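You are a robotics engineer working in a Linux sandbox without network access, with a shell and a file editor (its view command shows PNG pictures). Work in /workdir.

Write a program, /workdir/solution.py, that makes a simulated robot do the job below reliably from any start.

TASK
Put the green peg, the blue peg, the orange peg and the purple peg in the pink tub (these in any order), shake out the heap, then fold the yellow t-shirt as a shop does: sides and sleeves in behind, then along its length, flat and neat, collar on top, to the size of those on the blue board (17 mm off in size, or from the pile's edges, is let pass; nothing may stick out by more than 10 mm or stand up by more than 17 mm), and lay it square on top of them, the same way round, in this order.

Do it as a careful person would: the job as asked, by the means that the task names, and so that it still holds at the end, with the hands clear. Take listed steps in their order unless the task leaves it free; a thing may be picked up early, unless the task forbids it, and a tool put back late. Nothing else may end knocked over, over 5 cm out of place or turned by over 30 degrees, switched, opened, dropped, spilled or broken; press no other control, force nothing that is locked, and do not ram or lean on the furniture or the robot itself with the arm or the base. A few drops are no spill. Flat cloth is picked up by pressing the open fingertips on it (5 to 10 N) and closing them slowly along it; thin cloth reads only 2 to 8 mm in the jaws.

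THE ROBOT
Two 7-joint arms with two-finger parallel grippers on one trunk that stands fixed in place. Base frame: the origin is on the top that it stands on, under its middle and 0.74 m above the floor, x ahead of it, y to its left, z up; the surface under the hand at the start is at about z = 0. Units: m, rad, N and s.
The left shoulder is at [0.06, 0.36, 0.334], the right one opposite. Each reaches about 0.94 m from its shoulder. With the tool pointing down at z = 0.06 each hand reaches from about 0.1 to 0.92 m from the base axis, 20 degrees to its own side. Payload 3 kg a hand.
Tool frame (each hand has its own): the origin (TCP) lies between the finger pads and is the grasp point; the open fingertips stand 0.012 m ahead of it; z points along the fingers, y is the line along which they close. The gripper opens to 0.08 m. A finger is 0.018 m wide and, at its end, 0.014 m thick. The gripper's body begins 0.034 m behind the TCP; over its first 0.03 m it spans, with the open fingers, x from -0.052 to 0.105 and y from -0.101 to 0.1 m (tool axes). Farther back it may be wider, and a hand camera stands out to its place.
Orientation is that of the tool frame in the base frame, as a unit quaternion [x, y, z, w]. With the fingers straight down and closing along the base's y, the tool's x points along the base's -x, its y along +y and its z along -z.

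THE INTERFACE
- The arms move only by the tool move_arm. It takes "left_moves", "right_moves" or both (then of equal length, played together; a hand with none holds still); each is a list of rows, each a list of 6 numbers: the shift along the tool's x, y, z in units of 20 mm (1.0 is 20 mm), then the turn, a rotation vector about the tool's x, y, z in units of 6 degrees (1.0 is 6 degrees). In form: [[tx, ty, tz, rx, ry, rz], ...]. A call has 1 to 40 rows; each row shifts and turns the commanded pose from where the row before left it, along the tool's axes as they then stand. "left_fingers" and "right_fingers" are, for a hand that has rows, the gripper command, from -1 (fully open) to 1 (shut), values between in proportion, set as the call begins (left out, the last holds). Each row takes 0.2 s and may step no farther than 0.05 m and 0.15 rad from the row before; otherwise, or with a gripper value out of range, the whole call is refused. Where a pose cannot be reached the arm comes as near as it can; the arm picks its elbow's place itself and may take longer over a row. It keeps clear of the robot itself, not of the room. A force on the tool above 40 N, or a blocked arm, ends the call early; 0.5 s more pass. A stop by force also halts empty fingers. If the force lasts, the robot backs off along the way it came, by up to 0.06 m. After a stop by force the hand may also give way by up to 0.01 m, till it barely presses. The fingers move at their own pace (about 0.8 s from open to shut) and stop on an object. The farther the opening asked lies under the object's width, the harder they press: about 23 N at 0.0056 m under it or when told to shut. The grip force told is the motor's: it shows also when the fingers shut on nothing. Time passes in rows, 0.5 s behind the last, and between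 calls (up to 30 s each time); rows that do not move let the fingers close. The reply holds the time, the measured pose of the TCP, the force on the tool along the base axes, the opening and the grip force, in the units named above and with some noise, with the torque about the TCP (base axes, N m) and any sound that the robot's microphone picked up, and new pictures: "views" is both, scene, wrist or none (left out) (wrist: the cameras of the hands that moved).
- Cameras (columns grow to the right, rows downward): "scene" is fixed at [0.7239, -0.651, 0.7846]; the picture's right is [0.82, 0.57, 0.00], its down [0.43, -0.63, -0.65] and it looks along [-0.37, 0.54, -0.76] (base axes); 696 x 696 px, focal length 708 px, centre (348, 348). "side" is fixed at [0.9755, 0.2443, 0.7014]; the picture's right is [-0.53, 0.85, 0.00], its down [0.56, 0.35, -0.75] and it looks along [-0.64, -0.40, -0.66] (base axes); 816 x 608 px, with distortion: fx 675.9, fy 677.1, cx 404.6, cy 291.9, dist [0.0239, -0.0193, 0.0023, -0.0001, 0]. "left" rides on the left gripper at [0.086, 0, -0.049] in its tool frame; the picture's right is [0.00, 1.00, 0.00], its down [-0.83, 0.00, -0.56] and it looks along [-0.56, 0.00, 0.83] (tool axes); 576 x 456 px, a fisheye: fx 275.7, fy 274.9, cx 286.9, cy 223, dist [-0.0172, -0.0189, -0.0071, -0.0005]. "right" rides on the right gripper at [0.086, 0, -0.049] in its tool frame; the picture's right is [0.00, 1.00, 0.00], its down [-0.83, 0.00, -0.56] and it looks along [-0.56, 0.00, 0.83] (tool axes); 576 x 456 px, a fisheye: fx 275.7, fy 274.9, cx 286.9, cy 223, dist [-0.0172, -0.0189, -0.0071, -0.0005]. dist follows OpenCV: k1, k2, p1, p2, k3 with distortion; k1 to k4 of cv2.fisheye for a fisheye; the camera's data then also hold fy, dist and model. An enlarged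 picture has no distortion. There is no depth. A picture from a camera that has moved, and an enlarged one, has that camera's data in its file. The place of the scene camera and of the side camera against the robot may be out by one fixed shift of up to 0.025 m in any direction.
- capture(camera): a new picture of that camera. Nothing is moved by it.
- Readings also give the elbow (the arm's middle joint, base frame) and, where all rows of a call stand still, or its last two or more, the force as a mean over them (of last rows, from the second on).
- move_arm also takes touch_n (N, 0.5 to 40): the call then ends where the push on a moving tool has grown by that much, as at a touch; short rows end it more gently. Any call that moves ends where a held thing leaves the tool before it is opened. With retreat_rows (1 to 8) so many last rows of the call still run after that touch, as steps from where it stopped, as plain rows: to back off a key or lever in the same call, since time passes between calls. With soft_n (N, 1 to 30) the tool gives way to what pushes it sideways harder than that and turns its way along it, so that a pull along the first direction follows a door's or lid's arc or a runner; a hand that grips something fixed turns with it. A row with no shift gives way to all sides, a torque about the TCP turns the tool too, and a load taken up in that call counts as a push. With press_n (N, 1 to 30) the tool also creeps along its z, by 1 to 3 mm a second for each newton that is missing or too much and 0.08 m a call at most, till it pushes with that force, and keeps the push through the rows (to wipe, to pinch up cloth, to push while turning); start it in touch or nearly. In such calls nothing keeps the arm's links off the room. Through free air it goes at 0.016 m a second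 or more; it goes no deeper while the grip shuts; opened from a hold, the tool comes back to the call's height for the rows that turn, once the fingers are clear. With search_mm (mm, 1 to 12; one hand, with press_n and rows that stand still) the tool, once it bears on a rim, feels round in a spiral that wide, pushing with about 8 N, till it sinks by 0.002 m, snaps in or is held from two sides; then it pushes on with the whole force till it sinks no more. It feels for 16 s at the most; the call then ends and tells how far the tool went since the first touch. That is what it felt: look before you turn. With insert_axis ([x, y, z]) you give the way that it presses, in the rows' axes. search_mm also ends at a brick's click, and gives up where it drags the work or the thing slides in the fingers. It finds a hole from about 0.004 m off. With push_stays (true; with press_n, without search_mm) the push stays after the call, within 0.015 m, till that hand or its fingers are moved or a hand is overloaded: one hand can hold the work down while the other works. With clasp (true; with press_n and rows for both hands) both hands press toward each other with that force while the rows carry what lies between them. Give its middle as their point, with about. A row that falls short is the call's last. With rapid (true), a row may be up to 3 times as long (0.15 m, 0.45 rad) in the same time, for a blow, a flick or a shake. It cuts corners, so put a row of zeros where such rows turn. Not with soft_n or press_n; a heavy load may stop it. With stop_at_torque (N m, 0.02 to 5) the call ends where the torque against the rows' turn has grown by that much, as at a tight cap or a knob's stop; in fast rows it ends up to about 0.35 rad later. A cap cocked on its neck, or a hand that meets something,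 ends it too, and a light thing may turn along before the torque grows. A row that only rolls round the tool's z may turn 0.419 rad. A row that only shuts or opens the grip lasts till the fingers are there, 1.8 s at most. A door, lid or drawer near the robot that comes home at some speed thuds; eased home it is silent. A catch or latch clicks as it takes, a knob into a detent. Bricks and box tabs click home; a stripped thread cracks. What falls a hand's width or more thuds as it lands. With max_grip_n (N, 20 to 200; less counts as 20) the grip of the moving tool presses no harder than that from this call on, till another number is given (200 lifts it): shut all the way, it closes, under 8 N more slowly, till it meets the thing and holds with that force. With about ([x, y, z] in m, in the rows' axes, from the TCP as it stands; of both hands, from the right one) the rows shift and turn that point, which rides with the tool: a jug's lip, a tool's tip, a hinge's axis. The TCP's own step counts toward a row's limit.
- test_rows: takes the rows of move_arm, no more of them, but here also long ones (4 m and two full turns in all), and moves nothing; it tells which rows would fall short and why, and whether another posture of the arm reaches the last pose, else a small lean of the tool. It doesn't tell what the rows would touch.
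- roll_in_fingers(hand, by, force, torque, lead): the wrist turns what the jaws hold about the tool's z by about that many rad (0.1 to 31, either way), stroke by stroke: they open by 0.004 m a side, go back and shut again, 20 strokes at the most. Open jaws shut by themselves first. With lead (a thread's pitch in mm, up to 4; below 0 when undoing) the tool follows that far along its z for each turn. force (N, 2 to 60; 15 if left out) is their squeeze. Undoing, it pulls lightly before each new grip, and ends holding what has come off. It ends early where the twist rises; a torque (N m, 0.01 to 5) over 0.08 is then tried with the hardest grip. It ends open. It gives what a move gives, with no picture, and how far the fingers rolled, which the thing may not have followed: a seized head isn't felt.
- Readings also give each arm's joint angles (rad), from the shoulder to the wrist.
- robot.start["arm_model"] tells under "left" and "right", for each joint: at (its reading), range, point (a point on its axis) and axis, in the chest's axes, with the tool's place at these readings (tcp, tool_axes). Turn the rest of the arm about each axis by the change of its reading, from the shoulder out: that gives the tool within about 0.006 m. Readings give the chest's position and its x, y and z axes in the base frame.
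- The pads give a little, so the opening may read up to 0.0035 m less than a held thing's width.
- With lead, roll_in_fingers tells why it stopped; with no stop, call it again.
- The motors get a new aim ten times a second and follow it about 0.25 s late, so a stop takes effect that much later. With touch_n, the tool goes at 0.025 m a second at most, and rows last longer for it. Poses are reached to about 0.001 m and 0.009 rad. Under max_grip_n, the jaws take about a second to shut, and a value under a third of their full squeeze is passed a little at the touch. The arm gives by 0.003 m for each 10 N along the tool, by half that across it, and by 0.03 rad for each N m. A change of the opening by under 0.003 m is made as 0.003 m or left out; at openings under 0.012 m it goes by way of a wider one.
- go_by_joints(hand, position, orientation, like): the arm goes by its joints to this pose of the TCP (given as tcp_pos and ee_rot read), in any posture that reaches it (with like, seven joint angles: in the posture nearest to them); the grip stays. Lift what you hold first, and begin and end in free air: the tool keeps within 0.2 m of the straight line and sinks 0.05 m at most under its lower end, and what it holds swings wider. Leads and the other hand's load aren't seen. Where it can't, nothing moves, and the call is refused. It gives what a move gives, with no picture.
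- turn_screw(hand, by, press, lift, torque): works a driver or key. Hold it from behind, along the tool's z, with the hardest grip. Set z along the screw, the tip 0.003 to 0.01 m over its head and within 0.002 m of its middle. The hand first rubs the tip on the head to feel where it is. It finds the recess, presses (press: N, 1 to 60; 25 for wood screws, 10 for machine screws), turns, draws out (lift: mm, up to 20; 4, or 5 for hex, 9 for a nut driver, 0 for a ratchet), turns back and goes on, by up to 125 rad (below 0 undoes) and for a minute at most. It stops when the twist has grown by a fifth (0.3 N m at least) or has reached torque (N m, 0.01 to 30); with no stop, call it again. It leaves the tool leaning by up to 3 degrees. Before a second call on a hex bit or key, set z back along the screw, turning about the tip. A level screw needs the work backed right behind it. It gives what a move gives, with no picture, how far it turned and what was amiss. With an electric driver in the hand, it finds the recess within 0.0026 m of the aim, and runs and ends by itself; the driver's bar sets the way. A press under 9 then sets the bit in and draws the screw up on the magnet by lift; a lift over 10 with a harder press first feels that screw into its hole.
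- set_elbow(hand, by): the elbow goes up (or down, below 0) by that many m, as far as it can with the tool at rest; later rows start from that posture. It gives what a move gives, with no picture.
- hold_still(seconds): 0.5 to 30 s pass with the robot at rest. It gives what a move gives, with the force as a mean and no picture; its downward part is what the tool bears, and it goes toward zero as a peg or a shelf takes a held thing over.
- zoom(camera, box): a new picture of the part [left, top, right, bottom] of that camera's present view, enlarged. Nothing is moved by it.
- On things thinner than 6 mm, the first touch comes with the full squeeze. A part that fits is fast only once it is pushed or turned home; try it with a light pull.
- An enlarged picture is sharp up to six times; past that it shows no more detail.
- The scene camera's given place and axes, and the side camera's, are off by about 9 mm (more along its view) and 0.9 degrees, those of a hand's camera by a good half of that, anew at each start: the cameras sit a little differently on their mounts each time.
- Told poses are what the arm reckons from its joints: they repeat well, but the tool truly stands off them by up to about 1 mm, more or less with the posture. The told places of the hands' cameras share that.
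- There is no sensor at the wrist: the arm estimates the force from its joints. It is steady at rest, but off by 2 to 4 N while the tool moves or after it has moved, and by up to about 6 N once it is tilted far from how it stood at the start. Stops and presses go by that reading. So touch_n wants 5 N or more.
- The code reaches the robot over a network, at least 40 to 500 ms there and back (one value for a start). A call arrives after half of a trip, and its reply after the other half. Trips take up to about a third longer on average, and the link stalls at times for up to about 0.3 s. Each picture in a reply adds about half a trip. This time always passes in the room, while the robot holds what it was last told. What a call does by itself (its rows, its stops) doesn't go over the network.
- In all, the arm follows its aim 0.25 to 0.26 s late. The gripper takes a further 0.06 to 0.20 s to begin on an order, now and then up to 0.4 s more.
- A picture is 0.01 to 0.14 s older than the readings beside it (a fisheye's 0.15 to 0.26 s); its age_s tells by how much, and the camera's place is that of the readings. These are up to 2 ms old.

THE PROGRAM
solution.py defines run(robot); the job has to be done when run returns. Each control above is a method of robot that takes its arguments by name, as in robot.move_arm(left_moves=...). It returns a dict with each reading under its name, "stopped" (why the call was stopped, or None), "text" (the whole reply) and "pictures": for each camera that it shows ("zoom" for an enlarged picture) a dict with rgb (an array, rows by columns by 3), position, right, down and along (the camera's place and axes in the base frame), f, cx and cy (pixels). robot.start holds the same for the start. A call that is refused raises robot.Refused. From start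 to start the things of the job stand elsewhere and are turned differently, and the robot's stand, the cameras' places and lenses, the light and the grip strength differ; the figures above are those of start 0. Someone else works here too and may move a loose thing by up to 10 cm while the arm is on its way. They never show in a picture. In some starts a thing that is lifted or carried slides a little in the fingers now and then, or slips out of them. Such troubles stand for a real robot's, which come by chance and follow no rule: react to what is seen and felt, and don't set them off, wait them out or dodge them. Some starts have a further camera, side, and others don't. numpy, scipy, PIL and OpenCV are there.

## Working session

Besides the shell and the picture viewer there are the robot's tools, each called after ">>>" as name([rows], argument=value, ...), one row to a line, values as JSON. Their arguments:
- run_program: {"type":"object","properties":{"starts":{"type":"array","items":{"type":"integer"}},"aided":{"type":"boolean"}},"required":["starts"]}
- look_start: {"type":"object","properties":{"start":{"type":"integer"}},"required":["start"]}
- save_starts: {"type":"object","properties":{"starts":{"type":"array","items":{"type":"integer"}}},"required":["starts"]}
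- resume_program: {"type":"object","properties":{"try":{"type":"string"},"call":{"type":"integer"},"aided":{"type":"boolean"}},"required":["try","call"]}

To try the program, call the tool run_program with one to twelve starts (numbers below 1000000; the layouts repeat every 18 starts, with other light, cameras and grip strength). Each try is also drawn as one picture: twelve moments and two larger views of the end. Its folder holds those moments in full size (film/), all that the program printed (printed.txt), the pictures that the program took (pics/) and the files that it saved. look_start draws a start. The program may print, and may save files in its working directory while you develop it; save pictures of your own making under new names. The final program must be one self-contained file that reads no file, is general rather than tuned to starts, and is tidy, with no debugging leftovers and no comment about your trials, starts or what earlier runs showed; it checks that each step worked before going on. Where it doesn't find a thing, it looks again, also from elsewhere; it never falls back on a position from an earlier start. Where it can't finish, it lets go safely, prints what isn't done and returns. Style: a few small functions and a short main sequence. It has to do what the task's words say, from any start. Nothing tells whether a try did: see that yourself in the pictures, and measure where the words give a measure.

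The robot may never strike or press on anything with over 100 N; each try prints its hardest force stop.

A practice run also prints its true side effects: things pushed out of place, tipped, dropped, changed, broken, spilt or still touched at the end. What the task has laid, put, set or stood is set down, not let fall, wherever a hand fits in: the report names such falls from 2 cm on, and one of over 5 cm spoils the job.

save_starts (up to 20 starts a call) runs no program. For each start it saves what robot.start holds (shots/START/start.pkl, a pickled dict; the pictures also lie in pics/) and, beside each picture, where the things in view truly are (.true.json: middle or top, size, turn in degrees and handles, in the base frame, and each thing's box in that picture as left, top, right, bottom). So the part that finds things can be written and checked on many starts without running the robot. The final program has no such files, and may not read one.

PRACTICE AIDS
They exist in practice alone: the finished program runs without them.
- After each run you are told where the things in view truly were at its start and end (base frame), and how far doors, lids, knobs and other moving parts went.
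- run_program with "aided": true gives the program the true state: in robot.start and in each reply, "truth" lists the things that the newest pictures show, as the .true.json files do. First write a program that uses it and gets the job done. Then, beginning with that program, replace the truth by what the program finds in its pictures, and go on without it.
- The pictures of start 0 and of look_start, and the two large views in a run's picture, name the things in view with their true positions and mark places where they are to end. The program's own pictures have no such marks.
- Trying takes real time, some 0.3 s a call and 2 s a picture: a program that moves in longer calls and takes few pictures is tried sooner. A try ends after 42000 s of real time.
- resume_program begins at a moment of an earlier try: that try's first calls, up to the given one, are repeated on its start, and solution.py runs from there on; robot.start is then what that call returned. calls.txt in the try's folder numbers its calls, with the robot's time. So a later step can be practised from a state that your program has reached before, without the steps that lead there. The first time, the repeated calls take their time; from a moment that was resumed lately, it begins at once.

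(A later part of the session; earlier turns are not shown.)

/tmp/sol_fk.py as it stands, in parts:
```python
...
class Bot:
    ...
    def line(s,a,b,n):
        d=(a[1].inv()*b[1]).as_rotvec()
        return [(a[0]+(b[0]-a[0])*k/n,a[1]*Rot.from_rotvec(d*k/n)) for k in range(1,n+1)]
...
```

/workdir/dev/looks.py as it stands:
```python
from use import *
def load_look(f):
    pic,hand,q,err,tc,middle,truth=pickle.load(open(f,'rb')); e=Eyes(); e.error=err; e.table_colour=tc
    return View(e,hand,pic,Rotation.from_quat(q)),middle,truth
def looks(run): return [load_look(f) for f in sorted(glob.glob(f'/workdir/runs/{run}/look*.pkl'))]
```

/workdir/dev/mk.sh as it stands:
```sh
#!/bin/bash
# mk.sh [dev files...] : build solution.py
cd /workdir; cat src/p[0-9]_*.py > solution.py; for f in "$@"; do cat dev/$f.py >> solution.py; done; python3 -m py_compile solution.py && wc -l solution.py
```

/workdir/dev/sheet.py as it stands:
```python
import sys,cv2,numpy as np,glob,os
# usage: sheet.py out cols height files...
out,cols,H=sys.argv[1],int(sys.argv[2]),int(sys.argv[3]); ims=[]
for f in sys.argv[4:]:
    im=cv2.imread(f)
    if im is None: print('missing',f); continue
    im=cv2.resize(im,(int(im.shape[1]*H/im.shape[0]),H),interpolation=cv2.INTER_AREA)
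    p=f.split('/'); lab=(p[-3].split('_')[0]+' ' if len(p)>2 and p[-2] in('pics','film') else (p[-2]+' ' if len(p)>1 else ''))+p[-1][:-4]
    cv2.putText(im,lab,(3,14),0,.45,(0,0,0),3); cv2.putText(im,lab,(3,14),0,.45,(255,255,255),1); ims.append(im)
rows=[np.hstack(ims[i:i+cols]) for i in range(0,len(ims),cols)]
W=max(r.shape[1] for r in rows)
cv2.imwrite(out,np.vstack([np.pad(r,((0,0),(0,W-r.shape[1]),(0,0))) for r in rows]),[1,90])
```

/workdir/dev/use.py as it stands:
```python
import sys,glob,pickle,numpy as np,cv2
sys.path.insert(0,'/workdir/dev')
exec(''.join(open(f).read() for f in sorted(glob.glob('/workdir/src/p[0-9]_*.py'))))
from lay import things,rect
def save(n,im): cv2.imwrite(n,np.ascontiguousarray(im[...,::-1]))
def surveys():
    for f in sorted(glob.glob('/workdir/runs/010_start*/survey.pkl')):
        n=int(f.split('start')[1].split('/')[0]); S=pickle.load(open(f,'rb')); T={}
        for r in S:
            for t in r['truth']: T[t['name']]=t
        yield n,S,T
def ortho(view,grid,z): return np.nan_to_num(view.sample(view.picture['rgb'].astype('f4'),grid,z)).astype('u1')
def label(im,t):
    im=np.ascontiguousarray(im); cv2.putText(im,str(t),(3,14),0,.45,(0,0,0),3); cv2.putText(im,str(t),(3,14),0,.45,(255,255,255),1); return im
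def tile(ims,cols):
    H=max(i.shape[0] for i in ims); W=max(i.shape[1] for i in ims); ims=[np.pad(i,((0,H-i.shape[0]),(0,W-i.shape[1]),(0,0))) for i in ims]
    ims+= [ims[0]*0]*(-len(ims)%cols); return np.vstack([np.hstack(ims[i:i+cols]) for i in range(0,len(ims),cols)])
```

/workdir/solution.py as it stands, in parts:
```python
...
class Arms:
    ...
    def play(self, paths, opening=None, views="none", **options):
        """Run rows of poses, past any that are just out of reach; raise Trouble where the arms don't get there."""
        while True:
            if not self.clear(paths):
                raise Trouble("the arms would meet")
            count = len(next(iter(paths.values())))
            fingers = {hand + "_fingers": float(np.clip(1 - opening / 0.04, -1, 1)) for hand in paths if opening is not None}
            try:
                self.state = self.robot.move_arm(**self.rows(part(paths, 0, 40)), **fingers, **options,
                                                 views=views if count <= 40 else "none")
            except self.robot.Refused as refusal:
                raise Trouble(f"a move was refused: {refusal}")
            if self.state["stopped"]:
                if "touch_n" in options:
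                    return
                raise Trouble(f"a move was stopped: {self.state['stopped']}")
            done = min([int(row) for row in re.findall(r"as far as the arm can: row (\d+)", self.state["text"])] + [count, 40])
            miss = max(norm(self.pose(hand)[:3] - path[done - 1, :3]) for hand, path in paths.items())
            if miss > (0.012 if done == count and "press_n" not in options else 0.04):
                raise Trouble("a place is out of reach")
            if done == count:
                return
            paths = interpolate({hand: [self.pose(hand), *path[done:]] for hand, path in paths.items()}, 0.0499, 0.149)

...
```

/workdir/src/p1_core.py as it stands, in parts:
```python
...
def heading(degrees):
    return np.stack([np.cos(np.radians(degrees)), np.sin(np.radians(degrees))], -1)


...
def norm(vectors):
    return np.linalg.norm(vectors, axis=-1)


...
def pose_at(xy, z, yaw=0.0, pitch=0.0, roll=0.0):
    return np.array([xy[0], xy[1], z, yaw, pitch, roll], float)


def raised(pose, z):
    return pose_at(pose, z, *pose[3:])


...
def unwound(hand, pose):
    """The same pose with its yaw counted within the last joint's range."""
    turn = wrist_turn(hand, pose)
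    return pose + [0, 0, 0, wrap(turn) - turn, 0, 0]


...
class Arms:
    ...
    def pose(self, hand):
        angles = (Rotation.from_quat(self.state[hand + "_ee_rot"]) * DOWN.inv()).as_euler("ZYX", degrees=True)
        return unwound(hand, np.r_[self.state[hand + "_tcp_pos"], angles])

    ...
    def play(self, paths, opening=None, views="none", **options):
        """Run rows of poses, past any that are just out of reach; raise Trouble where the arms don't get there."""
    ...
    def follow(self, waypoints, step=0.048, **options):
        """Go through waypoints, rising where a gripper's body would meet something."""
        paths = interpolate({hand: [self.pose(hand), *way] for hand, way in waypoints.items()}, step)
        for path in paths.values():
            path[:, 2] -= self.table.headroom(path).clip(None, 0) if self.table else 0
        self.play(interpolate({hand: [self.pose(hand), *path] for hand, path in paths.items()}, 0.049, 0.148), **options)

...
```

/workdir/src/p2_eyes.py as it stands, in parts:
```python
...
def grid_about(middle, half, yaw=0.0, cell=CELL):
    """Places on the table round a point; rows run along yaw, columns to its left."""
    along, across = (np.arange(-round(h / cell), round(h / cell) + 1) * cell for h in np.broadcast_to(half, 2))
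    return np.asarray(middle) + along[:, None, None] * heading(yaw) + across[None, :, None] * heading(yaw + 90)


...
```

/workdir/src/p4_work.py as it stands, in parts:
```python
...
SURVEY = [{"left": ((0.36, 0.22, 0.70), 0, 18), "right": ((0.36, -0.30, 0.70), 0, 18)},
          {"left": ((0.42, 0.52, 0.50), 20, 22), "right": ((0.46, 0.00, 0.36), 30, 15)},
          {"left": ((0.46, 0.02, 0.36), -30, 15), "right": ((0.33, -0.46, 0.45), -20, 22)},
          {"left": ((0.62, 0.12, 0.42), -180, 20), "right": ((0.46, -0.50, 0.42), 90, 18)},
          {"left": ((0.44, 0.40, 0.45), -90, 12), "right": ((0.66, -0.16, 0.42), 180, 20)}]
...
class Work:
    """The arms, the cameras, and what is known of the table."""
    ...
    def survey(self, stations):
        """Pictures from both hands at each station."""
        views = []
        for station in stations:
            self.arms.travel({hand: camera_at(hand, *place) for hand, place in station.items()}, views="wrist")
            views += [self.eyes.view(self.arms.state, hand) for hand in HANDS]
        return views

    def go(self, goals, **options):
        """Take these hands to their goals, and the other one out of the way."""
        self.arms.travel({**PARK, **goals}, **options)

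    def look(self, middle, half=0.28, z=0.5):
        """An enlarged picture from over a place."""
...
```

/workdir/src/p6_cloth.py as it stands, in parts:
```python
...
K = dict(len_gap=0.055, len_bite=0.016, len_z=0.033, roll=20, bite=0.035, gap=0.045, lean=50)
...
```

View /workdir/runs/012_start153/film.png

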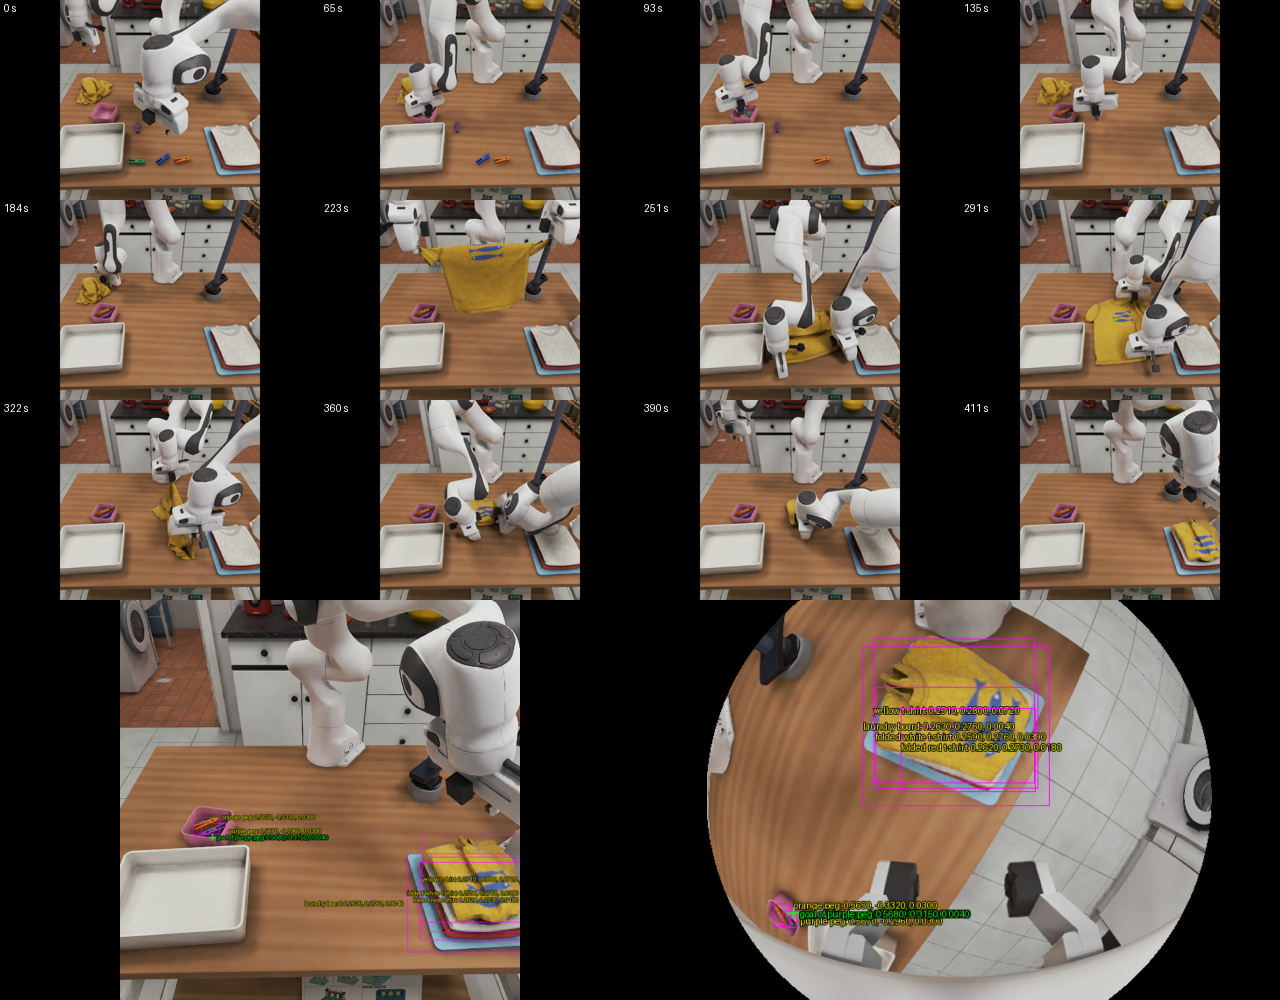

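```bash
cd /workdir; ls -l --time-style=full-iso runs/012_start153/log.txt runs/012_start153/film.png runs/012_start144/film.png runs/012_start153/solution.py runs/012_start153/look0[5-6]*.pkl| cut -c25-; grep -v "SHIRT\|times; it" runs/012_start153/log.txt | tail -34 | sed 's/, /,/g; s/move_arm //; s/ el\[[^]]*\]//g' | cut -c1-400; grep SHIRT runs/012_start153/log.txt | tail -11 | sed 's/, /,/g' | cut -c1-330; ls runs/012_start153/pics | grep png | tail -32 | tr '\n' ' '
```

```text
 1090974 1970-01-01 00:00:00.000000000 +0000 runs/012_start144/film.png
 1132799 1970-01-01 00:00:00.000000000 +0000 runs/012_start153/film.png
   48777 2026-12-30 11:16:08.729300920 +0000 runs/012_start153/log.txt
  996654 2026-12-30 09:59:37.889507090 +0000 runs/012_start153/look058.pkl
   55113 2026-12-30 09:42:38.477019735 +0000 runs/012_start153/solution.py
123 zoom do_shirt/look_saved/look t=None real=4230 
124 approach/go/travel/play t=343.1 real=4262  | l21 [0.3268,-0.0077,0.1271] [-36,-22,0] F[0.9,-0.7,-0.1] g0.0405 0.1 | r21 [0.4269,-0.0789,0.1267] [144,-22,0] F[-0.6,-1.9,0.1] g0.0395 0.0
125 test_rows pinch/plan_logged/approach/shortfall t=None real=4264 
       ['every row is in reach']
   PLAN lack -0.000
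       left [[0.33,-0.007,0.126,-36,-22,0],[0.33,-0.007,0.026,-36,-22,0],[0.321,-0.02,0.06,-36,-22,0],[0.179,-0.216,0.265,-36,-22,-30],[0.239,-0.133,0.162,-36,-27,0],[0.308,-0.037,0.06,-36,-27,0],[0.326,-0.013,0.03,-36,-27,-15],[0.352,0.023,0.03,-36,-27,-15],[0.352,0.023,0.12,-36,-22,0]]
       right [[0.428,-0.078,0.126,144,-22,0],[0.428,-0.078,0.026,144,-22,0],[0.419,-0.09,0.06,144,-22,0],[0.277,-0.286,0.265,144,-17,0],[0.337,-0.203,0.162,144,-17,0],[0.406,-0.108,0.06,144,-17,0],[0.424,-0.084,0.03,144,-22,25],[0.45,-0.047,0.03,144,-22,25],[0.45,-0.047,0.12,144,-22,0]]
126 fold_length/pinch/follow/play t=345.2 real=4292  | l5 [0.3298,-0.0078,0.0284] [-36,-22,0] F[1.1,1.4,1.5] g0.0405 0.1 | r5 [0.4275,-0.0788,0.0289] [144,-22,0] F[0.3,-1.3,-0.5] g0.0395 0.0
127 do_shirt/fold_length/pinch/play t=347.6 real=4381  | l8 [0.3337,-0.0106,0.0169] [-36,-22,0] F[1.8,0.6,6.0] g0.0403 0.1 | r8 [0.4236,-0.0754,0.0169] [144,-22,0] F[2.2,-2.4,5.9] g0.0395 0.0
128 fold_length/pinch/shut/play t=350.9 real=4459  | l2 [0.3346,-0.0109,0.0164] [-36,-22,0] F[-2.6,10.1,38.2] g0.004 27.7 | r2 [0.4235,-0.0747,0.0167] [144,-22,0] F[0.3,-2.2,8.8] g0.0034 23.0
129 fold_length/lay_snapped/follow/play t=355.4 real=4544  | l10 [0.1813,-0.2168,0.2614] [-35,-22,-30] F[0.9,-0.7,0.3] g0.0038 26.4 | r10 [0.278,-0.2867,0.2628] [145,-17,0] F[1.2,-1.7,-0.9] g0.0034 21.8
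130 lay_snapped/lay_down/follow/play t=360.2 real=4651  | l12 [0.3255,-0.0142,0.0303] [-36,-27,-15] F[1.2,0.9,0.9] g0.0038 26.1 | r12 [0.425,-0.0852,0.029] [144,-22,25] F[2.0,-1.5,-1.0] g0.0034 21.8
131 lay_snapped/lay_down/follow/play t=362.1 real=4691  | l1 [0.3257,-0.0128,0.0304] [-36,-27,-15] F[1.1,-0.3,2.6] g0.0216 0.1 | r1 [0.4228,-0.0843,0.03] [145,-22,25] F[1.7,-1.4,-0.4] g0.0225 0.1
132 lay_snapped/lay_down/follow/play t=363.6 real=4727  | l4 [0.3517,0.0227,0.0295] [-36,-27,-15] F[0.3,1.8,-0.3] g0.0216 0.1 | r4 [0.4501,-0.0465,0.0297] [144,-22,25] F[1.4,-1.3,-1.2] g0.0225 0.1
133 lay_snapped/lay_down/follow/play t=365.4 real=4736  | l5 [0.3519,0.0238,0.1203] [-36,-22,0] F[-0.1,1.5,0.0] g0.0216 0.1 | r5 [0.4509,-0.0479,0.12] [144,-22,0] F[-1.5,-0.1,-1.2] g0.0225 0.1
134 look/go/travel/play t=371.9 real=4757  | l29 [0.3013,0.6601,0.3177] [0,0,0] F[-0.6,0.1,0.4] g0.0216 0.1 | r29 [0.3499,0.2533,0.342] [-18,22,0] F[0.5,-0.3,1.4] g0.0225 0.0
135 zoom do_shirt/look_saved/look t=None real=4761 
136 look/go/travel/play t=376.9 real=4779  | l11 [0.2999,0.6603,0.3199] [0,0,0] F[0.3,1.5,0.2] g0.0216 0.1 | r11 [0.3886,-0.06,0.3425] [42,22,0] F[1.2,-0.6,-1.5] g0.0225 0.0
137 zoom do_shirt/look_saved/look t=None real=4783 
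138 approach/go/travel/play t=383.2 real=4810  | l21 [0.3846,-0.0443,0.1251] [-46,0,-22] F[1.4,-1.2,0.3] g0.0357 0.0 | r21 [0.3818,-0.5799,0.3189] [15,0,0] F[0.5,-1.5,-1.5] g0.0363 0.1
139 test_rows pinch/plan_logged/approach/shortfall t=None real=4815 
       ['every row is in reach']
   PLAN lack -0.000
       left [[0.384,-0.047,0.129,-46,0,-22],[0.384,-0.047,0.029,-46,0,-22],[0.355,-0.074,0.1,-46,0,0],[0.269,-0.158,0.33,-46,0,0],[0.28,0.147,0.33,-43,0,0],[0.174,0.184,0.32,-43,10,0],[0.174,0.184,0.293,-43,15,-10],[0.236,0.25,0.202,-43,15,-22],[0.307,0.328,0.112,-43,5,-20],[0.325,0.347,0.086,-43,0,-25],[0.356,0.38,0.086,-43,0,-25],[0.356,0.38,0.172,-43,5,0]]
140 stack/pinch/follow/play t=385.3 real=4868  | l5 [0.384,-0.0465,0.0301] [-46,0,-22] F[1.5,-0.1,0.7] g0.0357 0.1
141 do_shirt/stack/pinch/play t=387.6 real=4974  | l8 [0.3819,-0.0486,0.0234] [-46,0,-22] F[1.2,2.9,6.4] g0.0357 0.0
142 stack/pinch/shut/play t=390.3 real=5093  | l2 [0.3794,-0.0512,0.019] [-46,0,-22] F[-0.9,-0.5,11.5] g0.0032 44.2
143 stack/lay_snapped/follow/play t=395.9 real=5242  | l23 [0.1732,0.1827,0.2908] [-43,15,-10] F[1.1,-0.4,-0.8] g0.0032 26.5
144 lay_snapped/lay_down/follow/play t=399.4 real=5314  | l9 [0.3246,0.3471,0.0853] [-43,0,-25] F[0.8,-0.1,0.4] g0.0034 26.0
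145 lay_snapped/lay_down/follow/play t=401.1 real=5360  | l1 [0.3259,0.3467,0.0863] [-43,0,-25] F[0.6,-0.3,0.5] g0.0281 0.0
146 lay_snapped/lay_down/follow/play t=402.7 real=5401  | l4 [0.3549,0.3797,0.086] [-43,0,-25] F[2.0,-0.5,-0.6] g0.0283 0.1
147 lay_snapped/lay_down/follow/play t=404.4 real=5449  | l5 [0.356,0.3804,0.1719] [-43,5,0] F[1.2,-0.4,-0.2] g0.0283 0.0
148 look/go/travel/play t=409.8 real=5582  | l23 [0.3003,0.6596,0.3194] [0,0,0] F[-0.1,-0.2,-0.7] g0.0283 0.1 | r23 [0.3542,0.2525,0.3434] [-18,22,0] F[0.0,-0.5,-0.2] g0.0363 0.0
149 zoom do_shirt/look_saved/look t=None real=5609 
      SHIRT {'centre': [0.212,-0.254,0.161],'corners': [[0.221,-0.157,0.075],[0.114,-0.209,0.096],[0.198,-0.33,0.051],[0.299,-0.294,0.204]],'top_z': 0.271,'own_corners': [[0.259,-0.237,0.071],[0.181,-0.213,0.049],[0.217,-0.26,0.099],[0.197,-0.283,0.104]],'lies_open': 0.14,'neck': [0.16,-0.296,0.053]}
      SHIRT {'centre': [0.317,-0.108,0.021],'corners': [[0.441,-0.095,0.023],[0.315,-0.006,0.014],[0.181,-0.115,0.023],[0.336,-0.234,0.015]],'top_z': 0.053,'own_corners': [[0.32,-0.155,0.002],[0.233,-0.126,0.003],[0.295,-0.15,0.009],[0.28,-0.165,0.016]],'lies_open': 0.26,'neck': [0.224,-0.198,0.004]}
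      SHIRT {'centre': [0.316,-0.108,0.021],'corners': [[0.445,-0.092,0.02],[0.326,0.002,0.018],[0.18,-0.111,0.022],[0.333,-0.236,0.013]],'top_z': 0.055,'own_corners': [[0.319,-0.155,0.002],[0.232,-0.124,0.003],[0.293,-0.15,0.008],[0.277,-0.165,0.013]],'lies_open': 0.27,'neck': [0.22,-0.196,0.003]}
      SHIRT {'centre': [0.316,-0.108,0.021],'corners': [[0.445,-0.092,0.02],[0.326,0.002,0.018],[0.18,-0.111,0.022],[0.333,-0.236,0.013]],'top_z': 0.055,'own_corners': [[0.319,-0.155,0.002],[0.232,-0.124,0.003],[0.293,-0.15,0.008],[0.277,-0.165,0.013]],'lies_open': 0.27,'neck': [0.22,-0.196,0.003]}
      SHIRT {'centre': [0.316,-0.108,0.021],'corners': [[0.445,-0.092,0.02],[0.326,0.002,0.018],[0.18,-0.111,0.022],[0.333,-0.236,0.013]],'top_z': 0.055,'own_corners': [[0.319,-0.155,0.002],[0.232,-0.124,0.003],[0.293,-0.15,0.008],[0.277,-0.165,0.013]],'lies_open': 0.27,'neck': [0.22,-0.196,0.003]}
      SHIRT {'centre': [0.316,-0.108,0.021],'corners': [[0.445,-0.092,0.02],[0.326,0.002,0.018],[0.18,-0.111,0.022],[0.333,-0.236,0.013]],'top_z': 0.055,'own_corners': [[0.319,-0.155,0.002],[0.232,-0.124,0.003],[0.293,-0.15,0.008],[0.277,-0.165,0.013]],'lies_open': 0.27,'neck': [0.22,-0.196,0.003]}
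      SHIRT {'centre': [0.318,-0.106,0.019],'corners': [[0.44,-0.087,0.023],[0.326,0.004,0.018],[0.185,-0.113,0.027],[0.334,-0.231,0.017]],'top_z': 0.05,'own_corners': [[0.319,-0.155,0.002],[0.234,-0.126,0.003],[0.295,-0.149,0.009],[0.279,-0.161,0.016]],'lies_open': 0.26,'neck': [0.223,-0.192,0.008]}
      SHIRT {'centre': [0.159,0.191,0.179],'corners': [[0.221,0.268,0.097],[0.084,0.248,0.103],[0.081,0.147,0.086],[0.191,0.106,0.1]],'top_z': 0.296,'own_corners': [[0.186,0.186,0.102],[0.182,0.243,0.064],[0.161,0.183,0.109],[0.137,0.178,0.102]],'lies_open': 0.15,'neck': [0.081,0.147,0.086]}
      SHIRT {'centre': [0.252,0.281,0.072],'corners': [[0.374,0.302,0.058],[0.272,0.387,0.066],[0.125,0.282,0.067],[0.268,0.15,0.053]],'top_z': 0.11,'own_corners': [[0.227,0.224,0.053],[0.174,0.26,0.053],[0.216,0.237,0.056],[0.208,0.224,0.071]],'lies_open': 0.24,'neck': [0.168,0.194,0.077]}
      SHIRT {'centre': [0.251,0.28,0.072],'corners': [[0.374,0.301,0.058],[0.269,0.387,0.067],[0.124,0.281,0.064],[0.268,0.15,0.052]],'top_z': 0.111,'own_corners': [[0.227,0.224,0.052],[0.174,0.26,0.053],[0.216,0.236,0.055],[0.208,0.223,0.07]],'lies_open': 0.25,'neck': [0.167,0.193,0.075]}
      SHIRT {'centre': [0.251,0.28,0.072],'corners': [[0.374,0.301,0.058],[0.269,0.387,0.067],[0.124,0.281,0.064],[0.268,0.15,0.052]],'top_z': 0.111,'own_corners': [[0.227,0.224,0.052],[0.174,0.26,0.053],[0.216,0.236,0.055],[0.208,0.223,0.07]],'lies_open': 0.25,'neck': [0.167,0.193,0.075]}
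141_right.png 141_scene.png 142_left.png 142_right.png 142_scene.png 146_left.png 146_right.png 147_zoom.png 153_left.png 153_right.png 153_scene.png 154_left.png 154_right.png 154_scene.png 155_left.png 155_right.png 155_scene.png 159_left.png 159_right.png 160_zoom.png 161_left.png 161_right.png 162_zoom.png 168_left.png 168_scene.png 169_left.png 169_scene.png 170_left.png 170_scene.png 174_left.png 174_right.png 175_zoom.png 
```

```bash
cd /workdir/dev; cat > t_looks.py <<'E'
from looks import *
# t_looks.py run yaw half first [last]: ortho tiles of the looks, 1 px = 1.25 mm
ims=[]
for spec in sys.argv[4:]:
    run,sel=spec.split(':'); L=looks(run)
    for i in map(int,sel.split(',')):
        if i>=len(L): continue
        v,m,t=L[i]; c=np.array(t['centre'][:2]) if t and norm(np.array(t['centre'][:2])-m)<0.15 else m
        g=grid_about(c,float(sys.argv[2]),float(sys.argv[1]),float(sys.argv[2])/190); z=t['centre'][2] if t and c is not m else 0.05
        im=np.ascontiguousarray(ortho(v,g,z)[::-1,::-1]); s=0.05*190/float(sys.argv[2])
        for k in range(-8,9):
            p=int(round(190+k*s)); cv2.line(im,(p,375),(p,380),(255,255,255),1); cv2.line(im,(0,p),(5,p),(255,255,255),1)
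        ims.append(label(im,f"{run[-3:]}:{i} top {t.get('top_z')}"))
save('v/a.jpg',tile(ims,int(sys.argv[3])))
E
python3 t_looks.py 47 0.27 4 012_start153:1,2,3,4,5,6,7,8; cp v/a.jpg v/b.jpg; P=../runs/012_start153/pics; python3 sheet.py v/a.jpg 4 380 $P/153_left.png $P/154_scene.png $P/154_right.png $P/155_scene.png $P/168_left.png $P/169_left.png $P/169_scene.png $P/170_scene.png
```

```text
(no output)
```

View /workdir/dev/v/b.jpg

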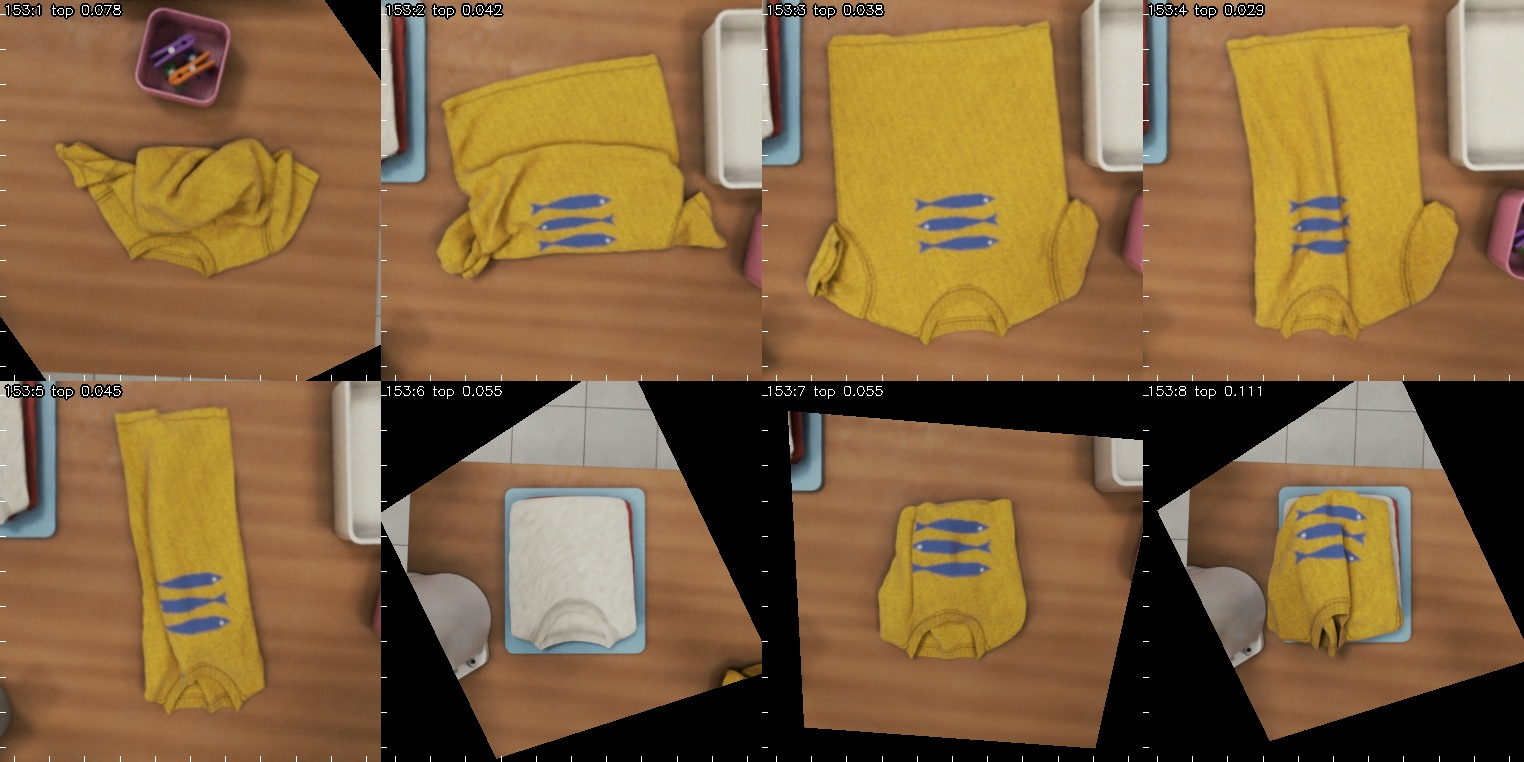

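View /workdir/dev/v/a.jpg

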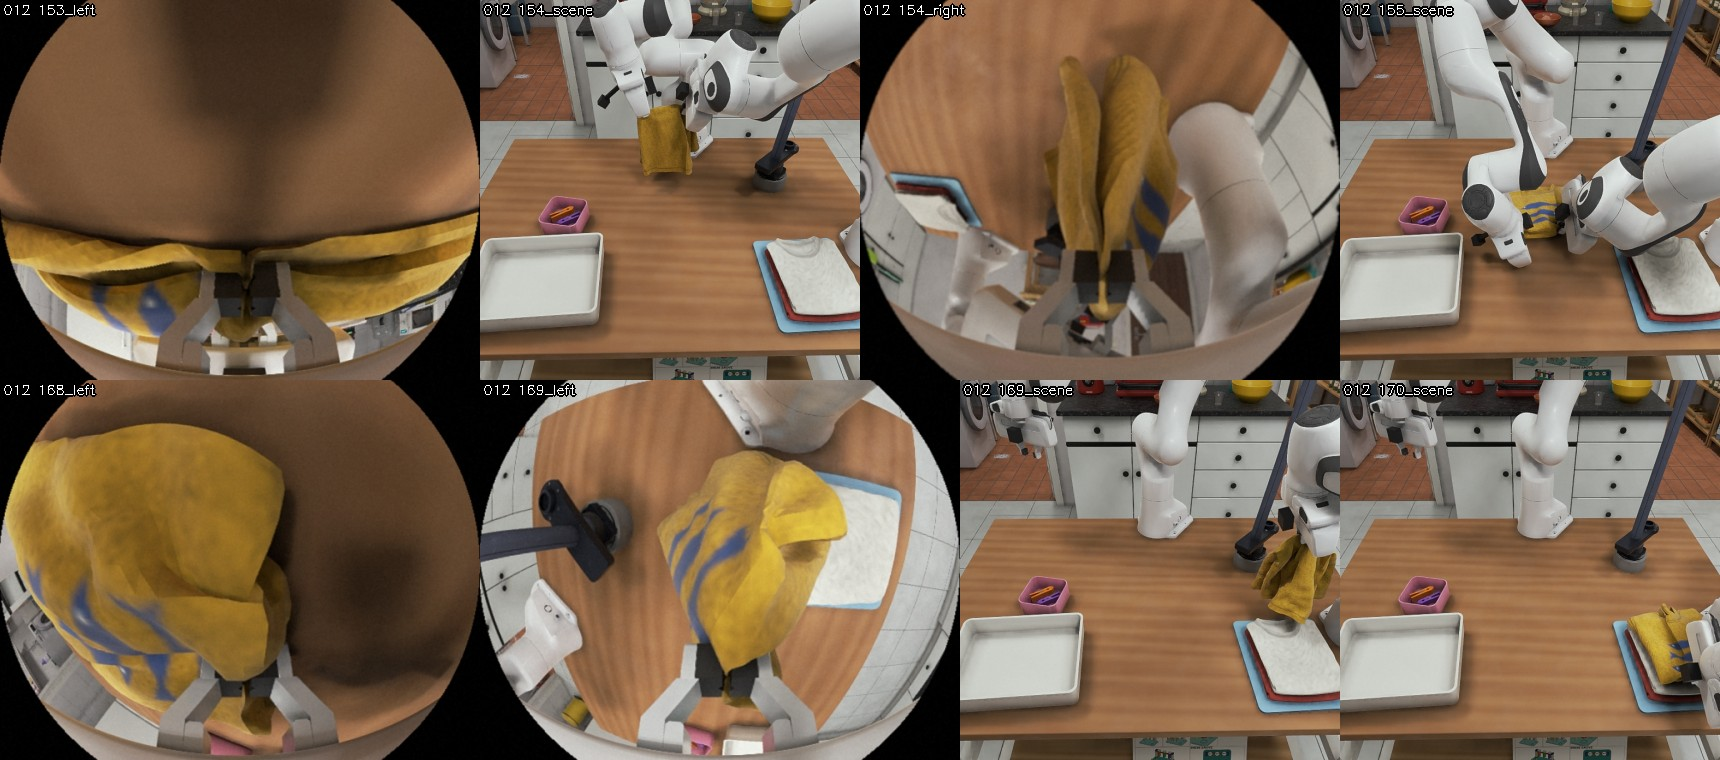

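```bash
cd /workdir/dev
grep -h "^62 " ../runs/012_start144/log.txt | cut -c240-420; python3 t_looks.py 47 0.29 4 012_start146:0,1,2 012_start147:0,1,2 012_start149:0,1,2 012_start150:0,1,2; cp v/a.jpg v/b.jpg; grep -n "take_peg/go" ../runs/012_start150/log.txt | sed 's/, /,/g' | cut -c1-330 | head -4; ls ../runs/012_start150/pics | grep png | sed -n '13,40p' | tr '\n' ' '; ls ../runs/012_start144/pics | grep png | sed -n '13,24p' | tr '\n' ' '
```

```text
0.0146] [-9, 0, 0] F[-1.1, 0.0, 3.9] g0.0041 33.7 el[0.23, -0.41, 0.61]
7:6 move_arm take_peg/go/travel/play t=51.7 real=269  | l34 [0.299,0.6601,0.3206] [0,0,0] F[1.6,-3.1,-0.5] g0.04 0.0 el[-0.04,0.34,0.64] | r34 [0.6139,0.0023,0.0905] [-47,0,0] F[-0.9,2.3,0.2] g0.04 0.0 el[0.25,-0.18,0.53]
19:18 move_arm take_peg/go/travel/play t=78.1 real=426  | l13 [0.3002,0.66,0.3198] [0,0,0] F[-2.0,-1.4,0.7] g0.04 0.0 el[-0.04,0.34,0.64] | r13 [0.5594,0.0769,0.0898] [-40,0,0] F[0.5,-0.3,0.2] g0.0396 0.1 el[0.24,-0.16,0.53]
31:30 move_arm take_peg/go/travel/play t=105.0 real=607  | l18 [0.3,0.6601,0.3198] [0,0,0] F[0.0,-1.5,-0.6] g0.04 0.2 el[-0.04,0.34,0.64] | r18 [0.4786,0.1791,0.0882] [122,0,0] F[0.2,-0.2,0.9] g0.0396 0.0 el[0.25,-0.17,0.51]
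41:40 move_arm take_peg/go/travel/play t=149.9 real=861  | l22 [0.2992,0.6583,0.3187] [0,0,0] F[1.0,-0.3,0.6] g0.04 0.0 el[-0.1,0.41,0.62] | r22 [0.4817,0.1795,0.0896] [122,0,0] F[-1.8,0.8,1.4] g0.0396 0.0 el[0.3,-0.2,0.5]
007_left.png 007_right.png 008_left.png 008_right.png 015_right.png 016_right.png 018_right.png 024_left.png 024_right.png 031_right.png 032_right.png 034_right.png 040_left.png 040_right.png 046_left.png 046_right.png 048_left.png 048_right.png 049_left.png 049_right.png 051_left.png 051_right.png 052_left.png 052_right.png 054_left.png 054_right.png 060_left.png 060_right.png 007_left.png 007_right.png 008_left.png 008_right.png 015_right.png 016_right.png 017_right.png 024_left.png 024_right.png 030_right.png 032_right.png 033_right.png 
```

View /workdir/dev/v/b.jpg

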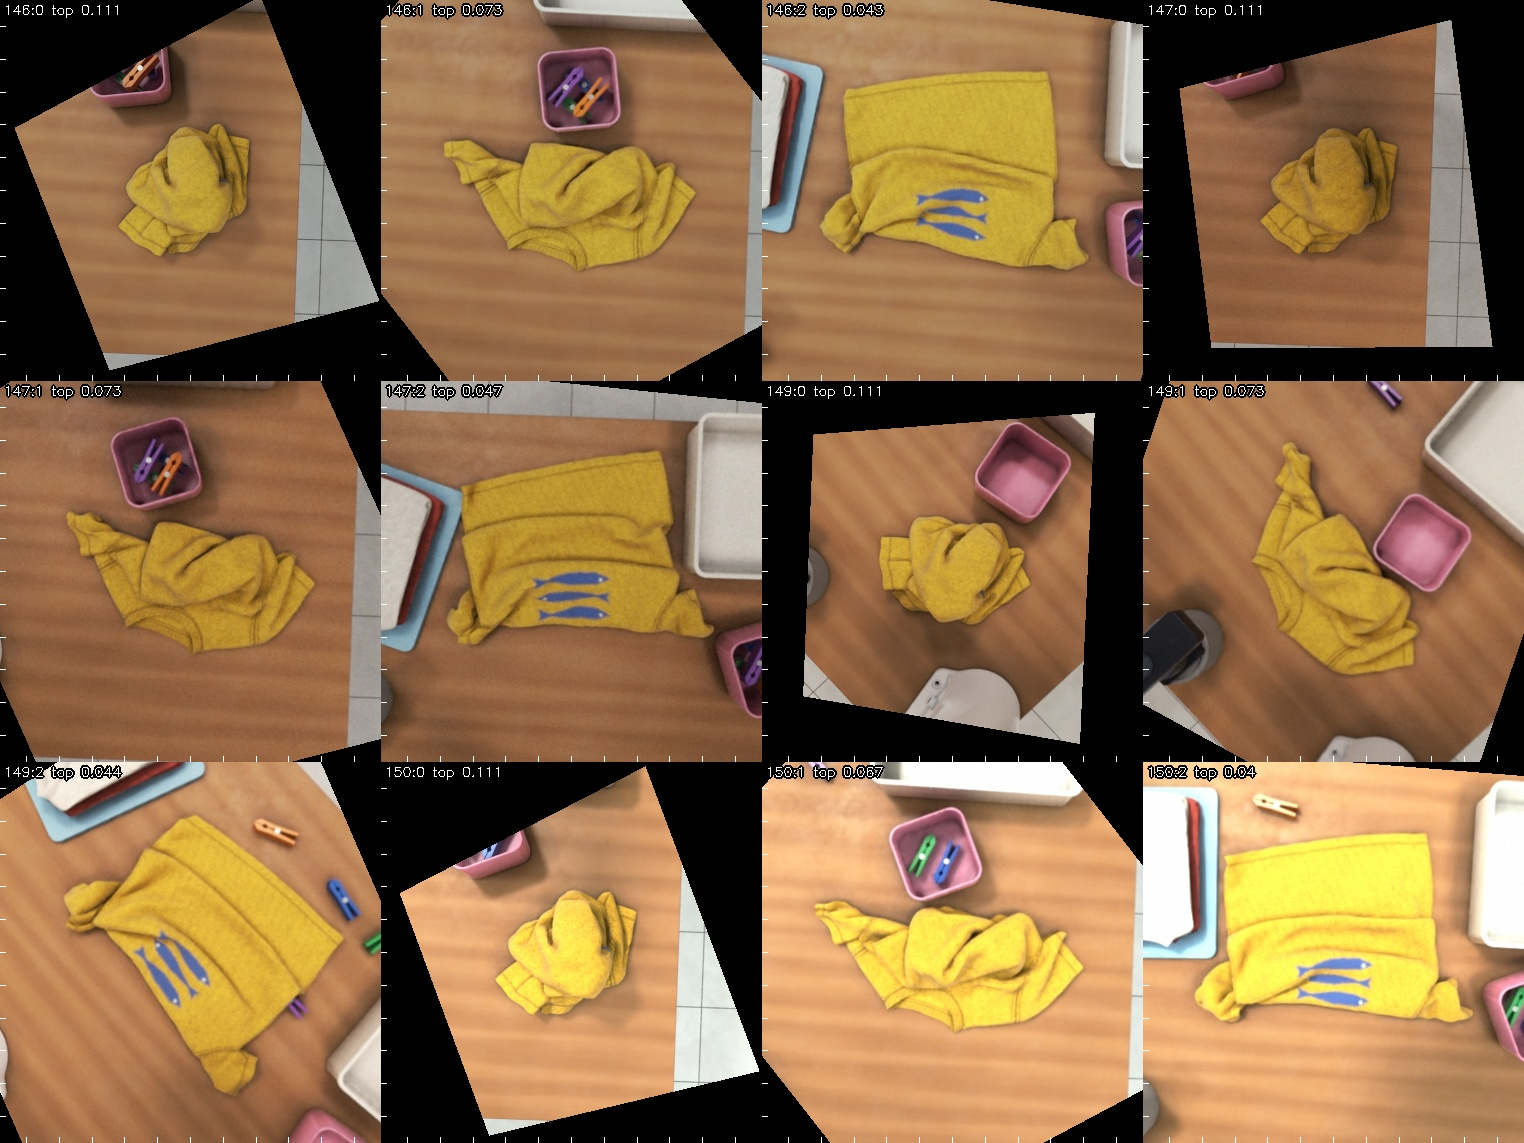

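```bash
cd /workdir; cat > dev/x3.py <<'E'
VARIANTS = {162: dict(where='margin', n=12, tilt=0), 164: dict(where='margin', n=25, tilt=0), 165: dict(where='top', n=8, tilt=0),
            167: dict(where='top', n=20, tilt=0), 168: dict(where='margin', n=20, tilt=-10), 171: dict(where='margin', n=6, tilt=0)}
class Flat:
    def headroom(s, poses): return np.ones(len(poses))
def MAIN(robot):
    work = Work(robot); arms = work.arms; arms.table = Flat(); DEV['shots'] = False
    work.survey(SURVEY[:1])
    def show(tag, c=None):
        if c is not None: work.look(c, 0.2, 0.42)
        T = {t['name']: t for t in arms.state['truth']}
        print(tag, [(k[:12], T[k]['centre'], T[k]['yaw']) for k in ('laundry board', 'folded red t-shirt', 'folded white t-shirt') if k in T])
        return T
    b = show('start')['laundry board']; c = np.array(b['centre'][:2]); yaw = b['yaw'] - 90; show('zoom', c)
    hand = 'left' if c[1] > 0.45 else 'right'; v = heading(yaw + 90); u = heading(yaw)
    at, z = (c - 0.11 * v + 0.02 * u, 0.022) if K['where'] == 'margin' else (c - 0.03 * v, 0.065)
    p = unwound(hand, pose_at(at, z, yaw + 90, K['tilt'])); move = np.r_[-0.07 * v, 0, 0, 0, 0]
    work.go({hand: raised(p, 0.12)}, opening=0.08)
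    arms.follow({hand: [raised(p, z + 0.02), raised(p, z + 0.005), p]})
    arms.play({hand: np.tile(arms.pose(hand), (8, 1))}, press_n=K['n'], views='wrist'); print('pressed', arms.state[hand + '_tcp_pos'], arms.state[hand + '_force'])
    q = arms.pose(hand); arms.follow({hand: [q + move]}, step=0.007, press_n=K['n'], views='wrist'); print('dragged', arms.state[hand + '_tcp_pos'], arms.state[hand + '_force'])
    arms.follow({hand: [raised(arms.pose(hand), 0.13)]})
    b = show('pulled', c + move[:2])['laundry board']; c2 = np.array(b['centre'][:2]); yaw2 = b['yaw'] - 90
    v2 = heading(yaw2 + 90); p = unwound(hand, pose_at(c2 - 0.14 * v2, 0.0165, yaw2 + 90, -20)); e = pose_at(c - 0.123 * v, 0.0165, p[3] + yaw - yaw2, -20)
    work.go({hand: raised(p, 0.12)}, opening=0.08); arms.follow({hand: [raised(p, 0.03), p]})
    arms.follow({hand: [e]}, step=0.007, views='wrist'); print('pushed', arms.state[hand + '_tcp_pos'], arms.state[hand + '_force'])
    arms.follow({hand: [e - np.r_[0.02 * v, 0, 0, 0, 0], raised(e - np.r_[0.02 * v, 0, 0, 0, 0], 0.13)]})
    show('back', c)
E
dev/mk.sh log x3
```

```text
1110 solution.py
```

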